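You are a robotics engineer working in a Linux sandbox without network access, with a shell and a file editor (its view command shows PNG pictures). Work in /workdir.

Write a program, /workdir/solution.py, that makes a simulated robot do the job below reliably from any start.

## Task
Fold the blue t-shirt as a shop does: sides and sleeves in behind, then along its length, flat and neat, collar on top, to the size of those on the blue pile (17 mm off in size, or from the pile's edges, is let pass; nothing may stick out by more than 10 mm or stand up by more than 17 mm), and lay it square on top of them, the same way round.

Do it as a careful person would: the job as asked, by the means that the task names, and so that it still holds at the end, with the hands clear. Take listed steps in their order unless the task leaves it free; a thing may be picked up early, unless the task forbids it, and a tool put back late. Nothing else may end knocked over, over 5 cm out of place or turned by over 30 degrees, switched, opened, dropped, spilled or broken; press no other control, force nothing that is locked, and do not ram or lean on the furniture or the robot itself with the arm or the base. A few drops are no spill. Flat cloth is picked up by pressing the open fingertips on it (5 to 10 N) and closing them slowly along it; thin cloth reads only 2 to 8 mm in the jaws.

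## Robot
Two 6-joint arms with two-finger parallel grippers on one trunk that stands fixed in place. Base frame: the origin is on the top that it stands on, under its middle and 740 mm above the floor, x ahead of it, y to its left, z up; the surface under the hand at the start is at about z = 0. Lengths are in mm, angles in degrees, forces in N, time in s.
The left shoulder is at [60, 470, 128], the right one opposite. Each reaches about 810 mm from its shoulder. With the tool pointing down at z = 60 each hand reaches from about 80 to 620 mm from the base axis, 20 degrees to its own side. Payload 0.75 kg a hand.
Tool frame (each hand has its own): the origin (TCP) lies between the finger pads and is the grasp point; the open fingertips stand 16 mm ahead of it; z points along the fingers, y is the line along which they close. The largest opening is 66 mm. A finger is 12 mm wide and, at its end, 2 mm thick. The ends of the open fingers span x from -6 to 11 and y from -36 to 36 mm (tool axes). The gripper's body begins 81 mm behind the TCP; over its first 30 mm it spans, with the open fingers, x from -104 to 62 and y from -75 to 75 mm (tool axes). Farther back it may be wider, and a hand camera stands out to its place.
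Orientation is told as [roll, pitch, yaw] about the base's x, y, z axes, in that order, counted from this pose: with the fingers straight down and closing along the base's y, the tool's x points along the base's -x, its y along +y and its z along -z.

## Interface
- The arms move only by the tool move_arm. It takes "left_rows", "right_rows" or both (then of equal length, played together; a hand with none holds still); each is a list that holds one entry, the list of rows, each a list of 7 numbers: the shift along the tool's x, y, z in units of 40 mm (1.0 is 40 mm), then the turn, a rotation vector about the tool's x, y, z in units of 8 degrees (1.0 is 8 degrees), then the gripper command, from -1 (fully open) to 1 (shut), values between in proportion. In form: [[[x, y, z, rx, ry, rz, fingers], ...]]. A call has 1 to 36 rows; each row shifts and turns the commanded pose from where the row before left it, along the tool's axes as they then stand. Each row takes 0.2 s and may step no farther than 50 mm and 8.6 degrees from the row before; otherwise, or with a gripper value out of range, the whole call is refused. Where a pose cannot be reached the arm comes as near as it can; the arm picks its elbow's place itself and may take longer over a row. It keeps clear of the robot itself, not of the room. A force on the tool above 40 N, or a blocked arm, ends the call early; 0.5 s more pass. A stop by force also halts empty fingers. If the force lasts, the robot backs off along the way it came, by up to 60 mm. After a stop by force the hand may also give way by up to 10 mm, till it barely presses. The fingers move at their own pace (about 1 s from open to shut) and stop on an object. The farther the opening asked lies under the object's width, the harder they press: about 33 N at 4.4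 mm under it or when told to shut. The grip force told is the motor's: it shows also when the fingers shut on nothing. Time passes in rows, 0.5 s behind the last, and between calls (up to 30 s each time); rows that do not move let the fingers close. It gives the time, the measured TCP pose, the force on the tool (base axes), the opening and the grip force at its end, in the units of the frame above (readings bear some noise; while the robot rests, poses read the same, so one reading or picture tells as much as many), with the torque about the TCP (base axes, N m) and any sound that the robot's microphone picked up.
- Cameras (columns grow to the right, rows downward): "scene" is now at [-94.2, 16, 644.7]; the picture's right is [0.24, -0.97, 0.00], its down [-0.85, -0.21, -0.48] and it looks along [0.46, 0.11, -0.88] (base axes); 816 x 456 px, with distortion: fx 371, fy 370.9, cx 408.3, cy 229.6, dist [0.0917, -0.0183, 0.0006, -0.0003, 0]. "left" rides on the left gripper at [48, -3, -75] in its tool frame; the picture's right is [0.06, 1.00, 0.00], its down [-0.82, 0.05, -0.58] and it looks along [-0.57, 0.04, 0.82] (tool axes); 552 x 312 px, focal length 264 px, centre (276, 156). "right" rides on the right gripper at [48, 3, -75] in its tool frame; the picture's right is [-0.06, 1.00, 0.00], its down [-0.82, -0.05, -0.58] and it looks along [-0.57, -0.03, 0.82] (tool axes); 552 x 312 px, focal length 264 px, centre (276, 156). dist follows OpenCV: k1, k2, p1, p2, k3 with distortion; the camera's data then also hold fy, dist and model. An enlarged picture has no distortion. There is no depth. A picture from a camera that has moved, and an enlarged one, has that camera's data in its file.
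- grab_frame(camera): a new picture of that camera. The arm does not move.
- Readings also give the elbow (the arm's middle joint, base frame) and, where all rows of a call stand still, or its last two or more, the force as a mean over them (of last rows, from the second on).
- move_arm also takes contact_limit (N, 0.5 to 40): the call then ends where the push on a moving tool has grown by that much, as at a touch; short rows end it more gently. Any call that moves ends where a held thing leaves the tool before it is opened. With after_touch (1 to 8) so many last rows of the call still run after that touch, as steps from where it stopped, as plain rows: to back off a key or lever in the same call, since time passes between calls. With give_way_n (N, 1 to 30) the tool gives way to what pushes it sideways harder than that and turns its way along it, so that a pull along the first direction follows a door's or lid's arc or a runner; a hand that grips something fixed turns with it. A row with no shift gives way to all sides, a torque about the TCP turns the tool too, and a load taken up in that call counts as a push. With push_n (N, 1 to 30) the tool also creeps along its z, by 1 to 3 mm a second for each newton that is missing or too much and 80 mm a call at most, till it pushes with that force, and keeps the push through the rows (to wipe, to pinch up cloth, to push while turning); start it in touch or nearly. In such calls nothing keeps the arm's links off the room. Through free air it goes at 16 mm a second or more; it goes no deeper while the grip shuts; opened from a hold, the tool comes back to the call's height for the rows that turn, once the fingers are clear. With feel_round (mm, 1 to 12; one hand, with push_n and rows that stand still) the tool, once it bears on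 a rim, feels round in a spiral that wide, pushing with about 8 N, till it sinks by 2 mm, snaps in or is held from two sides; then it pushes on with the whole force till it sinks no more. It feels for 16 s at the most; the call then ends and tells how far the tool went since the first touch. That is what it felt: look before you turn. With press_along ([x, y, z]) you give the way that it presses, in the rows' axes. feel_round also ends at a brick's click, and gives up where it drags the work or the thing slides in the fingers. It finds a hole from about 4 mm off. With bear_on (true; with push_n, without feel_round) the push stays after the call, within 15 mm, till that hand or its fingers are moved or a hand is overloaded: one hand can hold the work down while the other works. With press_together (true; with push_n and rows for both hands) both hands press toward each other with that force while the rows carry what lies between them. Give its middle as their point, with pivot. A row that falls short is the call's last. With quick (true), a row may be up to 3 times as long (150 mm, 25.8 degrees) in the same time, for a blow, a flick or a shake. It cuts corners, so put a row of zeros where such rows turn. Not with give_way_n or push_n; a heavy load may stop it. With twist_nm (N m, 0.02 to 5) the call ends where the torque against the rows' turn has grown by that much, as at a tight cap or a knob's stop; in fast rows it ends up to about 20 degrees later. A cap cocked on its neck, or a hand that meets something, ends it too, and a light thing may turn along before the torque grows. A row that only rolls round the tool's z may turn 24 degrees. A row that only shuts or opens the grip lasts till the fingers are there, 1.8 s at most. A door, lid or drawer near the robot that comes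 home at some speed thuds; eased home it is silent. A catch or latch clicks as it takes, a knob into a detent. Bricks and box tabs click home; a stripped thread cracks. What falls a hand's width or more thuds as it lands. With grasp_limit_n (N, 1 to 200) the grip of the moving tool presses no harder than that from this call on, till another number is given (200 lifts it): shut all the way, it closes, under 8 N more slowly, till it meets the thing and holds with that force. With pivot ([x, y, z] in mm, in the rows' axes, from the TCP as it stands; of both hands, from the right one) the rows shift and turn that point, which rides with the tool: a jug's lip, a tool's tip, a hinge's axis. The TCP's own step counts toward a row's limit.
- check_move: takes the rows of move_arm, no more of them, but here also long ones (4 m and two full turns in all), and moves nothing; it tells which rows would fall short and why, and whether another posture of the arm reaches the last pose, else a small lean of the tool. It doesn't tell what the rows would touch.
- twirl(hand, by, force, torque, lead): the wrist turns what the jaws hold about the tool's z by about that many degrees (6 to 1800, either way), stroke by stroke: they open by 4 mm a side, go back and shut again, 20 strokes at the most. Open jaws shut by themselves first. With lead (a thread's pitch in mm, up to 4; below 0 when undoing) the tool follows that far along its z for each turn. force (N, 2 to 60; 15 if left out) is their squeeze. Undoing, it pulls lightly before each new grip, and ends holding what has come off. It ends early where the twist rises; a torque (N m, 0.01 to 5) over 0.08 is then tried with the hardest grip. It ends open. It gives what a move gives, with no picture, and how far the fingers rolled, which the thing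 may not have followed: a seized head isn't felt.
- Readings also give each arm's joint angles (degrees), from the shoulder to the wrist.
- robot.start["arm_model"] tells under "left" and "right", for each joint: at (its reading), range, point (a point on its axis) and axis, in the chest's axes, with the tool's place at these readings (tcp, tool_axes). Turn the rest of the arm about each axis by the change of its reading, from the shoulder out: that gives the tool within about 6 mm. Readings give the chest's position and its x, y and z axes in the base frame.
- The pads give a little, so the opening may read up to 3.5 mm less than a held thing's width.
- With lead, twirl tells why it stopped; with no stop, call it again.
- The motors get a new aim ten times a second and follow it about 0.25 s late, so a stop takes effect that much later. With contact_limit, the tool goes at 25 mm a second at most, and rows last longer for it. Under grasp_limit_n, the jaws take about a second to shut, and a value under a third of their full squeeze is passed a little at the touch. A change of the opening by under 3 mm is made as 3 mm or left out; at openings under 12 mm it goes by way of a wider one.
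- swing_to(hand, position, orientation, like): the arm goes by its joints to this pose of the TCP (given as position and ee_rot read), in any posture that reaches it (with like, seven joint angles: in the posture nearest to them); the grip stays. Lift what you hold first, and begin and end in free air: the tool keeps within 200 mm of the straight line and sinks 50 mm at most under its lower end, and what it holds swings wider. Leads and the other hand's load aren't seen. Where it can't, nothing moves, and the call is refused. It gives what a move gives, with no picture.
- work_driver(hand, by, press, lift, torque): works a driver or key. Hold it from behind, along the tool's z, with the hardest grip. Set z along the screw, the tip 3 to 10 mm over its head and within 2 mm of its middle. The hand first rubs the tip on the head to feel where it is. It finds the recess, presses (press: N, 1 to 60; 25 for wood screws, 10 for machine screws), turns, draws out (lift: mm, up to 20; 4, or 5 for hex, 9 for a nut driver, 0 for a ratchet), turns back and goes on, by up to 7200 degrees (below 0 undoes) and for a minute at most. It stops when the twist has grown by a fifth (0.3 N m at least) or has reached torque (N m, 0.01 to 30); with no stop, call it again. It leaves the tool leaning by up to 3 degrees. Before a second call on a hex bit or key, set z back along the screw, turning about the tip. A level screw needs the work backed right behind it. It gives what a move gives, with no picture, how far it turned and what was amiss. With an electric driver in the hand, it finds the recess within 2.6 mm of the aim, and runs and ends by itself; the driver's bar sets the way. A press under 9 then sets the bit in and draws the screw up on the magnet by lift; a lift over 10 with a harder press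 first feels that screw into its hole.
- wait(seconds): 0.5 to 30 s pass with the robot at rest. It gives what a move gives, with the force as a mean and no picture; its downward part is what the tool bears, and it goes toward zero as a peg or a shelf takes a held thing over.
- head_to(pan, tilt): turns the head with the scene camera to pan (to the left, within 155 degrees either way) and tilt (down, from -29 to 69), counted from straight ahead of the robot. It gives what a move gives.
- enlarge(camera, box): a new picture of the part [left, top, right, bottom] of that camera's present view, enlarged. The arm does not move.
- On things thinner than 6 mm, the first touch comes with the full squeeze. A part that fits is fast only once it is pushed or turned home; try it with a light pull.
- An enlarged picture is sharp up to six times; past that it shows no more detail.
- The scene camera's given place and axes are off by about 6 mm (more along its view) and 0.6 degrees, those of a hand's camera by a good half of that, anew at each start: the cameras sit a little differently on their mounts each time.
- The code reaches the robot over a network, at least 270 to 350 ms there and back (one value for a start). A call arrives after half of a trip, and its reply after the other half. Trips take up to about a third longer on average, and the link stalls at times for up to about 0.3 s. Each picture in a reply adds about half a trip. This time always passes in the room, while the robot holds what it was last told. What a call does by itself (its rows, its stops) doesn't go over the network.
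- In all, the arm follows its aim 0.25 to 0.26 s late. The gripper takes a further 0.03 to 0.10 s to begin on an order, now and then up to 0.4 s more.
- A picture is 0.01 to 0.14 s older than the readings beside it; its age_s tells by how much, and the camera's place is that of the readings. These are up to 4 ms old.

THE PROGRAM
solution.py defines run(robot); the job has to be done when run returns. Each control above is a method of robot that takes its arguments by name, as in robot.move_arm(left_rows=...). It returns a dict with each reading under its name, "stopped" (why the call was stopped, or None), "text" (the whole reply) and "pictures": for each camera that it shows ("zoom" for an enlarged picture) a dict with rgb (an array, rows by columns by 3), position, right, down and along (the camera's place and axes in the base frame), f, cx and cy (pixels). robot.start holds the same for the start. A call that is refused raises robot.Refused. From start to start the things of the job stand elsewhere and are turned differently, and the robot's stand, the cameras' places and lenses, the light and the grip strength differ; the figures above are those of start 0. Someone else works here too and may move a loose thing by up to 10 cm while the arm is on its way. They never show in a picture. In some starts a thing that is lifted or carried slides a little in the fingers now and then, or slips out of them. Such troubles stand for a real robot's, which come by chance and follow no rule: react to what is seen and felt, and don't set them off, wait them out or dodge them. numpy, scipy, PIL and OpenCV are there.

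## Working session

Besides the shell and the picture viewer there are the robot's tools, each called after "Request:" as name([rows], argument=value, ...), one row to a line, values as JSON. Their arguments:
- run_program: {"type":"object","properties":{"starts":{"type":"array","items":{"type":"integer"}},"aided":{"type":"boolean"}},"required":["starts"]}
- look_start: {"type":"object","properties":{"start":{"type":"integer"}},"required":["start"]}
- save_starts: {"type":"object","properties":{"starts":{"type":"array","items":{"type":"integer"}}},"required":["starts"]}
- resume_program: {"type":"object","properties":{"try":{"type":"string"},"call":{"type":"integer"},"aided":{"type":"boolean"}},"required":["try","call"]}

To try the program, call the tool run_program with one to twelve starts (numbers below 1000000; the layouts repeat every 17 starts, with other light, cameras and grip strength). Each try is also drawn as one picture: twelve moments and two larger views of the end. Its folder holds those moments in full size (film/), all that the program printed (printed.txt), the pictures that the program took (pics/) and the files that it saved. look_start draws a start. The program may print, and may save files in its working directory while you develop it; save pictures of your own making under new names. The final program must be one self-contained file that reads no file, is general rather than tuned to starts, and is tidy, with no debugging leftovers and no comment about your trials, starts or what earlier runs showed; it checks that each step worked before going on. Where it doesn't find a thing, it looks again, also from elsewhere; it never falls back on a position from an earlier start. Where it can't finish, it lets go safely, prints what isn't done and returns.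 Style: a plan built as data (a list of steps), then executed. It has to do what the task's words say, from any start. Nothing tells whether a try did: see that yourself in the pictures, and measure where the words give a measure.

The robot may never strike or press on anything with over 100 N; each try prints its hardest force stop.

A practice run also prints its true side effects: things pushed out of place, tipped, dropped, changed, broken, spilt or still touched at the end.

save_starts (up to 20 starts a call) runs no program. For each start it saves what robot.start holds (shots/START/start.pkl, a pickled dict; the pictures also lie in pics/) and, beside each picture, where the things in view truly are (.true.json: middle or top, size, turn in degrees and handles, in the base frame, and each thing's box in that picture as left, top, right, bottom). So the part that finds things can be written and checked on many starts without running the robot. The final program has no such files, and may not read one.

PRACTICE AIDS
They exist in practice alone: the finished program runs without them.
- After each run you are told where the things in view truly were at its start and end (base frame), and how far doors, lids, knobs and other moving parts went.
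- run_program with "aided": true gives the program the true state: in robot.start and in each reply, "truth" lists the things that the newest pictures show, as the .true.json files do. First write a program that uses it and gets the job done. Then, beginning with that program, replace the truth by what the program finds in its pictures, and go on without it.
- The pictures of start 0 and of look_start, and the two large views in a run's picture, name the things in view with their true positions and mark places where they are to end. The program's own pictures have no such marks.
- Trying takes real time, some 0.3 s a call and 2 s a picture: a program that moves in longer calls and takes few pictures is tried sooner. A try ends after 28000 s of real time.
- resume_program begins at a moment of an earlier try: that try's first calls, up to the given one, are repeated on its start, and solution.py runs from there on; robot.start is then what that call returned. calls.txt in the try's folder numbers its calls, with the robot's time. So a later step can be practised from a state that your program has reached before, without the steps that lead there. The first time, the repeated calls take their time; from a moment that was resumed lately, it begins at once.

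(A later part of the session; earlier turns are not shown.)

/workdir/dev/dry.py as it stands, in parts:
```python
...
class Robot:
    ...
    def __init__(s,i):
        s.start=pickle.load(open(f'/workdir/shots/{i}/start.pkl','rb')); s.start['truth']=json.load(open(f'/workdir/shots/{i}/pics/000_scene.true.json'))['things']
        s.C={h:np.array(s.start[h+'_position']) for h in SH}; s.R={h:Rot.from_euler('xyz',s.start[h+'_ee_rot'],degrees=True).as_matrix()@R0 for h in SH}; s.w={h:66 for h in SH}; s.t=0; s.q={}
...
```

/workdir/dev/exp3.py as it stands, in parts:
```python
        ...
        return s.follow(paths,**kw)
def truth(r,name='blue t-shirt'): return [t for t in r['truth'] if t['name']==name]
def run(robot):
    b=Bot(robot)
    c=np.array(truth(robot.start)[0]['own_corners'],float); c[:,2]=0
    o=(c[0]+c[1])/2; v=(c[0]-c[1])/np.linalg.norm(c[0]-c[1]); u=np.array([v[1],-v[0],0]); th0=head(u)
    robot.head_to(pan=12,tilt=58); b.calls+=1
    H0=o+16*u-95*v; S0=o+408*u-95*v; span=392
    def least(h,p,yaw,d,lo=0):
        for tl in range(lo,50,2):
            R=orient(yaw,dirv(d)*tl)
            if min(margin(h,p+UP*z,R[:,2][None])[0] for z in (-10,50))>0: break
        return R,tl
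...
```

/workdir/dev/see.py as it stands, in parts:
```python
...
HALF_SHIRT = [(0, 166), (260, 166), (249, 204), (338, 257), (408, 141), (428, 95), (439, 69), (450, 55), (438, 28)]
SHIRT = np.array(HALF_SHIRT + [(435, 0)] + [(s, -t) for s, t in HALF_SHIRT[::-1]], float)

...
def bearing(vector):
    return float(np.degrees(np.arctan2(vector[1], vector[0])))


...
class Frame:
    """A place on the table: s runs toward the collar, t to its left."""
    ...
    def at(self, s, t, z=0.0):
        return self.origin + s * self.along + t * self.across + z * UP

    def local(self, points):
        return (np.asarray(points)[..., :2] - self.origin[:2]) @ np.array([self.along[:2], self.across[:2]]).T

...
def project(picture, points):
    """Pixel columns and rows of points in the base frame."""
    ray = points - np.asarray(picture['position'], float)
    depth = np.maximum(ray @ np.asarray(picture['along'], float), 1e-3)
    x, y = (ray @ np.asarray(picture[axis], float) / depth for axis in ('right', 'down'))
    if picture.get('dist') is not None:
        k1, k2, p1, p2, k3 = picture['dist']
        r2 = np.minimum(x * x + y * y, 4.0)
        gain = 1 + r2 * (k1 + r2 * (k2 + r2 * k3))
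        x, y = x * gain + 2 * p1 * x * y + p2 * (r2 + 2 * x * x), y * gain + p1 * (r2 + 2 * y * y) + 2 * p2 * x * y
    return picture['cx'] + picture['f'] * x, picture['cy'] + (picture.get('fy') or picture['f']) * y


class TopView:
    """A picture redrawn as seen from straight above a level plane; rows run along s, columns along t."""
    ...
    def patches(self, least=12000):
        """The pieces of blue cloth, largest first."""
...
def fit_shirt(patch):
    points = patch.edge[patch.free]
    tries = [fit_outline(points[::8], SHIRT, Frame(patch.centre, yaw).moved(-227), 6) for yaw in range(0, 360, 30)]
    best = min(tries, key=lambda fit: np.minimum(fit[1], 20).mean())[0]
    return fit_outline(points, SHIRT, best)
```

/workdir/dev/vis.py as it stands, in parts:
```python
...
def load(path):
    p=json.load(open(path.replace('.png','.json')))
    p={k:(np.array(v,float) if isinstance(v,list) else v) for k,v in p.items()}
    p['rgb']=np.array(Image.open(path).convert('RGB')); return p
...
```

View /tmp/t.png

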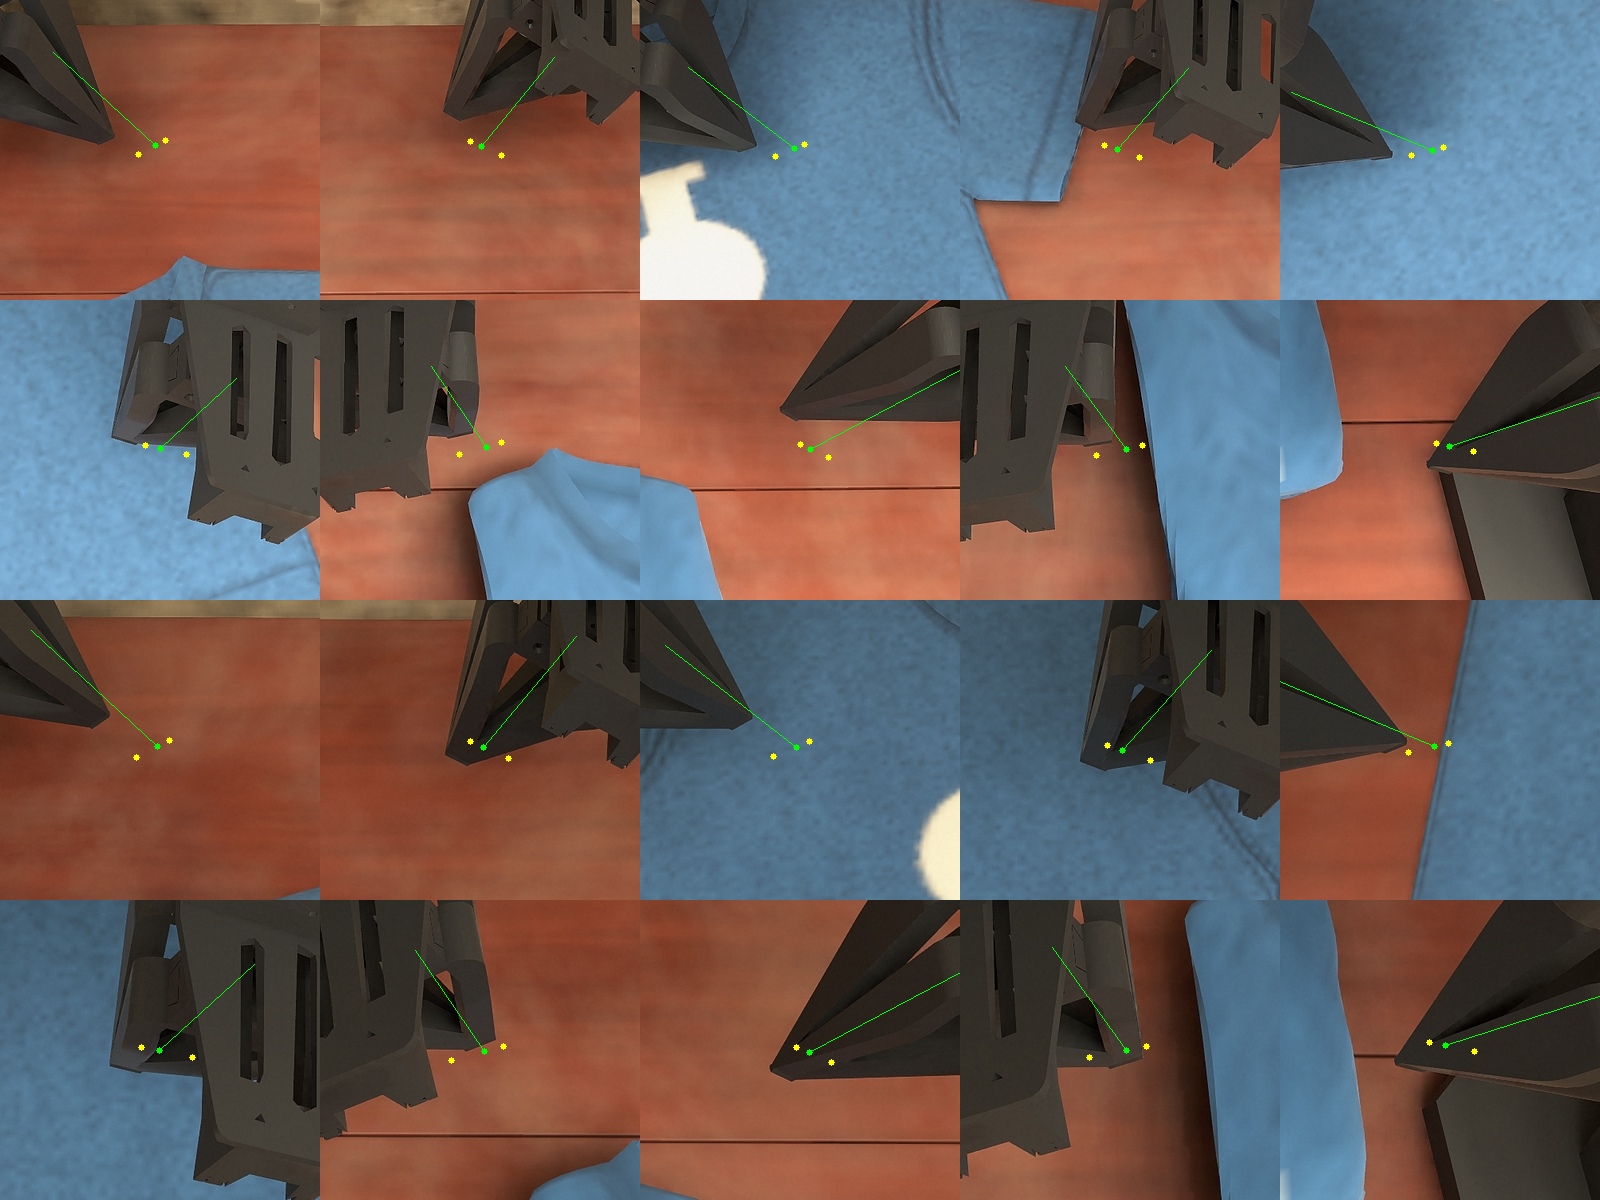

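```bash
cd /workdir; cat > /tmp/c.py <<'E'
import sys,glob,pickle; sys.path.insert(0,'dev')
from vis import load,json,Image
from see import *
from scipy.optimize import least_squares
# mean shirt in its own frame
acc=[];CS=[]
for i in range(17):
    p=load(f'shots/{i}/pics/000_scene.png'); T=json.load(open(f'shots/{i}/pics/000_scene.true.json'))['things']
    t=[t for t in T if t['name']=='blue t-shirt'][0]; c=np.array(t['own_corners'],float)
    o=(c[0]+c[1])/2; v=(c[0]-c[1])/np.linalg.norm(c[0]-c[1]); u=np.array([v[1],-v[0],0]); F=Frame(o,bearing(u))
    CS.append(F.local(np.vstack([c,[t['neck']]])))
    V=TopView(p,Frame((0,0),0),(-150,680),(-520,600),3,2); f,d=fit_shirt(V.patches()[0])
    acc.append(TopView(p,f,(-20,480),(-280,280),3,.5).rgb.astype(float))
print(np.mean(CS,0).round(1),np.std(CS,0).max())
m=np.median(acc,0).astype(np.uint8)
P=lambda s,t:(int(round((t+280)*2)),int(round((s+20)*2)))
for s,t in SHIRT: cv2.circle(m,P(s,t),2,(255,255,0),-1)
for s,t in np.mean(CS,0): cv2.circle(m,P(s,t),2,(0,255,0),-1)
m=np.ascontiguousarray(m[::-1,::-1]); Image.fromarray(m).save('/tmp/t.png')
r=m[::-1,::-1].astype(float); tint=(r[...,2]-r[...,0])/(r[...,2]+r[...,0]+20); mk=(tint>-.05).astype(np.uint8); mk=mk|mk[:,::-1]
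c=max(cv2.findContours(mk,cv2.RETR_EXTERNAL,cv2.CHAIN_APPROX_NONE)[0],key=len); a=cv2.approxPolyDP(c,2.5,True)[:,0]
print([(y/2-20,x/2-280) for x,y in a.tolist() if x>540])
E
python3 /tmp/c.py
```

```text
[[   0.   166.6]
 [  -0.  -166.6]
 [ 346.3 -252.4]
 [ 346.2  252.2]
 [ 434.4   -0. ]] 0.6380538106491304
[(431.5, -9.5), (433.0, 20.0), (437.5, 38.5), (444.5, 48.5), (445.5, 54.0), (431.0, 73.0), (414.0, 119.5), (394.5, 165.0), (352.5, 240.0), (339.5, 256.0), (332.0, 257.0), (322.5, 252.5), (249.5, 205.0), (247.5, 202.0), (248.0, 196.5), (257.5, 171.5), (253.5, 166.5), (-1.0, 166.5), (0.5, 164.5), (-1.5, 163.0), (-2.5, 150.0)]
```

View /tmp/t.png

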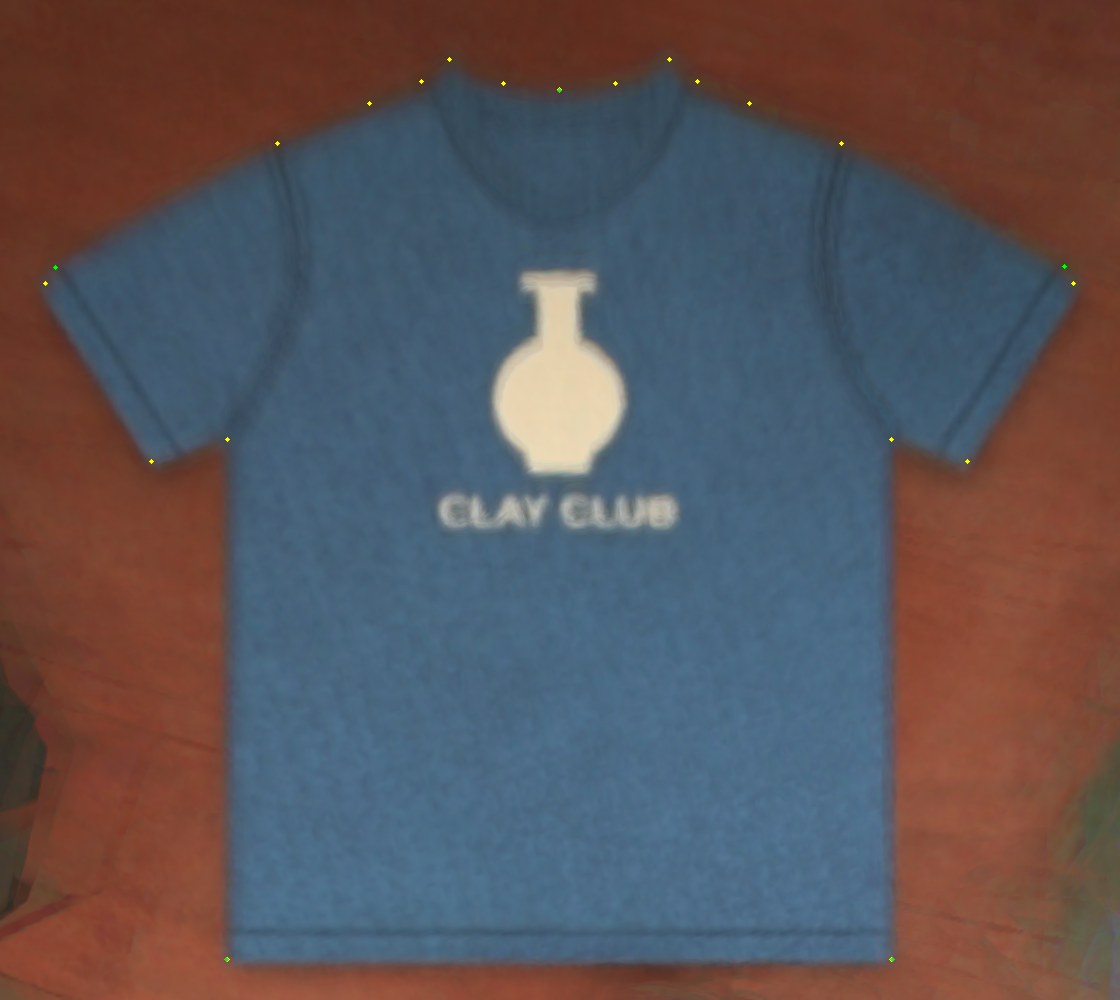

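```bash
cd /workdir; sed -i 's/^HALF_SHIRT = .*/HALF_SHIRT = [(0, 167), (262, 167), (248, 204), (338, 258), (397, 165), (417, 120), (436, 68), (450, 54), (438, 30)]/; s/\[(435, 0)\]/[(434, 0)]/' dev/see.py; cat > /tmp/c.py <<'E'
import sys,glob,pickle; sys.path.insert(0,'dev')
from vis import load,json,Image
from see import *
from scipy.optimize import least_squares
def fixed(p,x):
    A=np.array([p['right'],p['down'],p['along']]); q=dict(p); q['position']=p['position']+x[:3]@A
    q['right'],q['down'],q['along']=cv2.Rodrigues(np.radians(x[3:]))[0]@A; return q
def find_tip(p,tip,R):
    rgb=cv2.GaussianBlur(p['rgb'].astype('f4'),(0,0),1.2); r,g,b=rgb.transpose(2,0,1); tint=(b-r)/(b+r+20)
    grey=((tint<.06)&(g>.75*r)&(r<135)).astype('u1'); grey=cv2.morphologyEx(grey,cv2.MORPH_OPEN,np.ones((5,5),'u1'))
    a=np.array(project(p,tip)); back=np.array(project(p,tip-R[:,2]*50)); d=(a-back)/np.linalg.norm(a-back); k=p['f']/((tip-p['position'])@p['along'])
    n,lab=cv2.connectedComponents(grey); Y,X=np.nonzero(grey); P=np.c_[X,Y]; al=(P-a)@d/k; ac=(P-a)@[d[1],-d[0]]/k
    near=(abs(ac)<28)&(al>-60)&(al<30); big=np.bincount(lab[Y,X][near]).argmax(); near&=lab[Y,X]==big
    e=near&(al>al[near].max()-2.); return P[e].mean(0)+d*k*.9
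ims=[]
for s in (1,3,4,7,8,11,15,16):
    log=pickle.load(open(f'runs/006_start{s}/log.pkl','rb'))
    t=[t for t in json.load(open(f'shots/{s}/pics/000_scene.true.json'))['things'] if t['name']=='blue t-shirt'][0]; c=np.array(t['own_corners'],float)
    o=(c[0]+c[1])/2; v=(c[0]-c[1])/np.linalg.norm(c[0]-c[1]); w=(c[2]+c[3])/2-o; F=Frame(o,bearing(w))
    p=load(sorted(glob.glob(f'runs/006_start{s}/pics/*scene.png'))[1])
    V=TopView(p,Frame((0,0),0),(-150,680),(-520,600),2,1); V.blue=V.seen&(V.tint>-.07)&~V.print&(V.rgb[...,2]>50); pa=V.patches()[0]; E=pa.edge[pa.free]; E=np.c_[E,np.full(len(E),2.)]
    uv=np.array(project(p,E)).T; dense=np.vstack([np.linspace(a,b,int(np.linalg.norm(b-a)*3)) for a,b in zip(SHIRT,np.roll(SHIRT,-1,0))]); D=F.at(dense[:,:1],dense[:,1:],2)
    x=np.zeros(6); sg=np.array([5,5,9,.6,.6,.6])
    for fs in (8,2,.7):
        x=least_squares(lambda x:np.r_[cKDTree(np.array(project(fixed(p,x),D)).T).query(uv[::6])[0],x/sg],x,loss='soft_l1',f_scale=fs,diff_step=None,x_scale=sg).x
    res=[];obs=[]
    for f,l in zip(sorted(glob.glob(f'runs/006_start{s}/pics/*zoom.png')),log[1:]):
        z=load(f); q=find_tip(z,l['tip'],l['R']); zz=fixed(z,x); obs.append((z,l['tip'],q))
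        ray=zz['along']+zz['right']*(q[0]-z['cx'])/z['f']+zz['down']*(q[1]-z['cy'])/z['f']; P=zz['position']+ray*(l['tip'][2]-zz['position'][2])/ray[2]
        res.append((P-l['tip'])[:2]); 
        if s in(1,15): im=z['rgb'].copy(); cv2.circle(im,tuple(int(a) for a in q),3,(0,255,0),-1); ims.append(im[100:350,280:530])
    print(s,'cam',x.round(1)); print('   L',np.round(res[0::2]).astype(int).tolist(),'R',np.round(res[1::2]).astype(int).tolist())
Image.fromarray(np.vstack([np.hstack(ims[i:i+5]) for i in range(0,20,5)])).save('/tmp/t.png')
E
python3 /tmp/c.py
```

```text
1 cam [ 1.1 -1.7 -4.8  0.6 -0.4  0.4]
   L [[9, 5], [7, 3], [1, 1], [-6, 15], [-13, 18]] R [[3, -9], [-3, 1], [-4, 4], [-1, -3], [-23, -6]]
3 cam [ -0.3  -4.2 -14.6   0.7  -0.1  -0.1]
   L [[-1, 0], [-1, 0], [-1, 0], [-28, 12], [-33, 14]] R [[-1, -7], [-2, -5], [2, -5], [-4, -14], [-26, -4]]
4 cam [ 2.6 -2.6  5.9  0.5 -0.9 -0.5]
   L [[-5, -2], [-4, -1], [-1, -1], [-25, 11], [-14, 16]] R [[9, -4], [7, 1], [-12, -9], [9, -5], [-11, -1]]
7 cam [-3.8 -1.1 -6.1 -0.3  0.2  0.2]
   L [[-7, -3], [-7, -4], [-1, -1], [-29, 8], [-35, 13]] R [[-9, -6], [-11, 4], [-9, 5], [-8, -4], [8, 0]]
8 cam [10.2 -6.1  0.7  0.2 -0.3  0.1]
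   L [[16, 9], [15, 5], [5, -4], [-13, 6], [-22, 5]] R [[-1, -2], [-1, -1], [0, 0], [-2, -3], [0, -1]]
11 cam [-7.  -7.5 -6.4  0.3 -0.7  0.2]
   L [[-1, 1], [-2, 2], [-1, 2], [-17, 16], [-19, 17]] R [[-11, -6], [-8, -7], [-1, -10], [-6, 0], [-18, -3]]
15 cam [ 1.7  1.3 -7.1  0.8 -0.1 -0.5]
   L [[-5, -2], [-1, 0], [0, -2], [-29, 6], [-37, 9]] R [[4, 0], [7, -5], [-32, -22], [5, -3], [-7, 4]]
16 cam [-5.7 -3.7  9.2  0.6 -0.6 -0.1]
   L [[-5, -3], [-7, -2], [-1, 0], [-27, 8], [-34, 13]] R [[29, 1], [3, -1], [1, 2], [7, -20], [-19, -3]]
```

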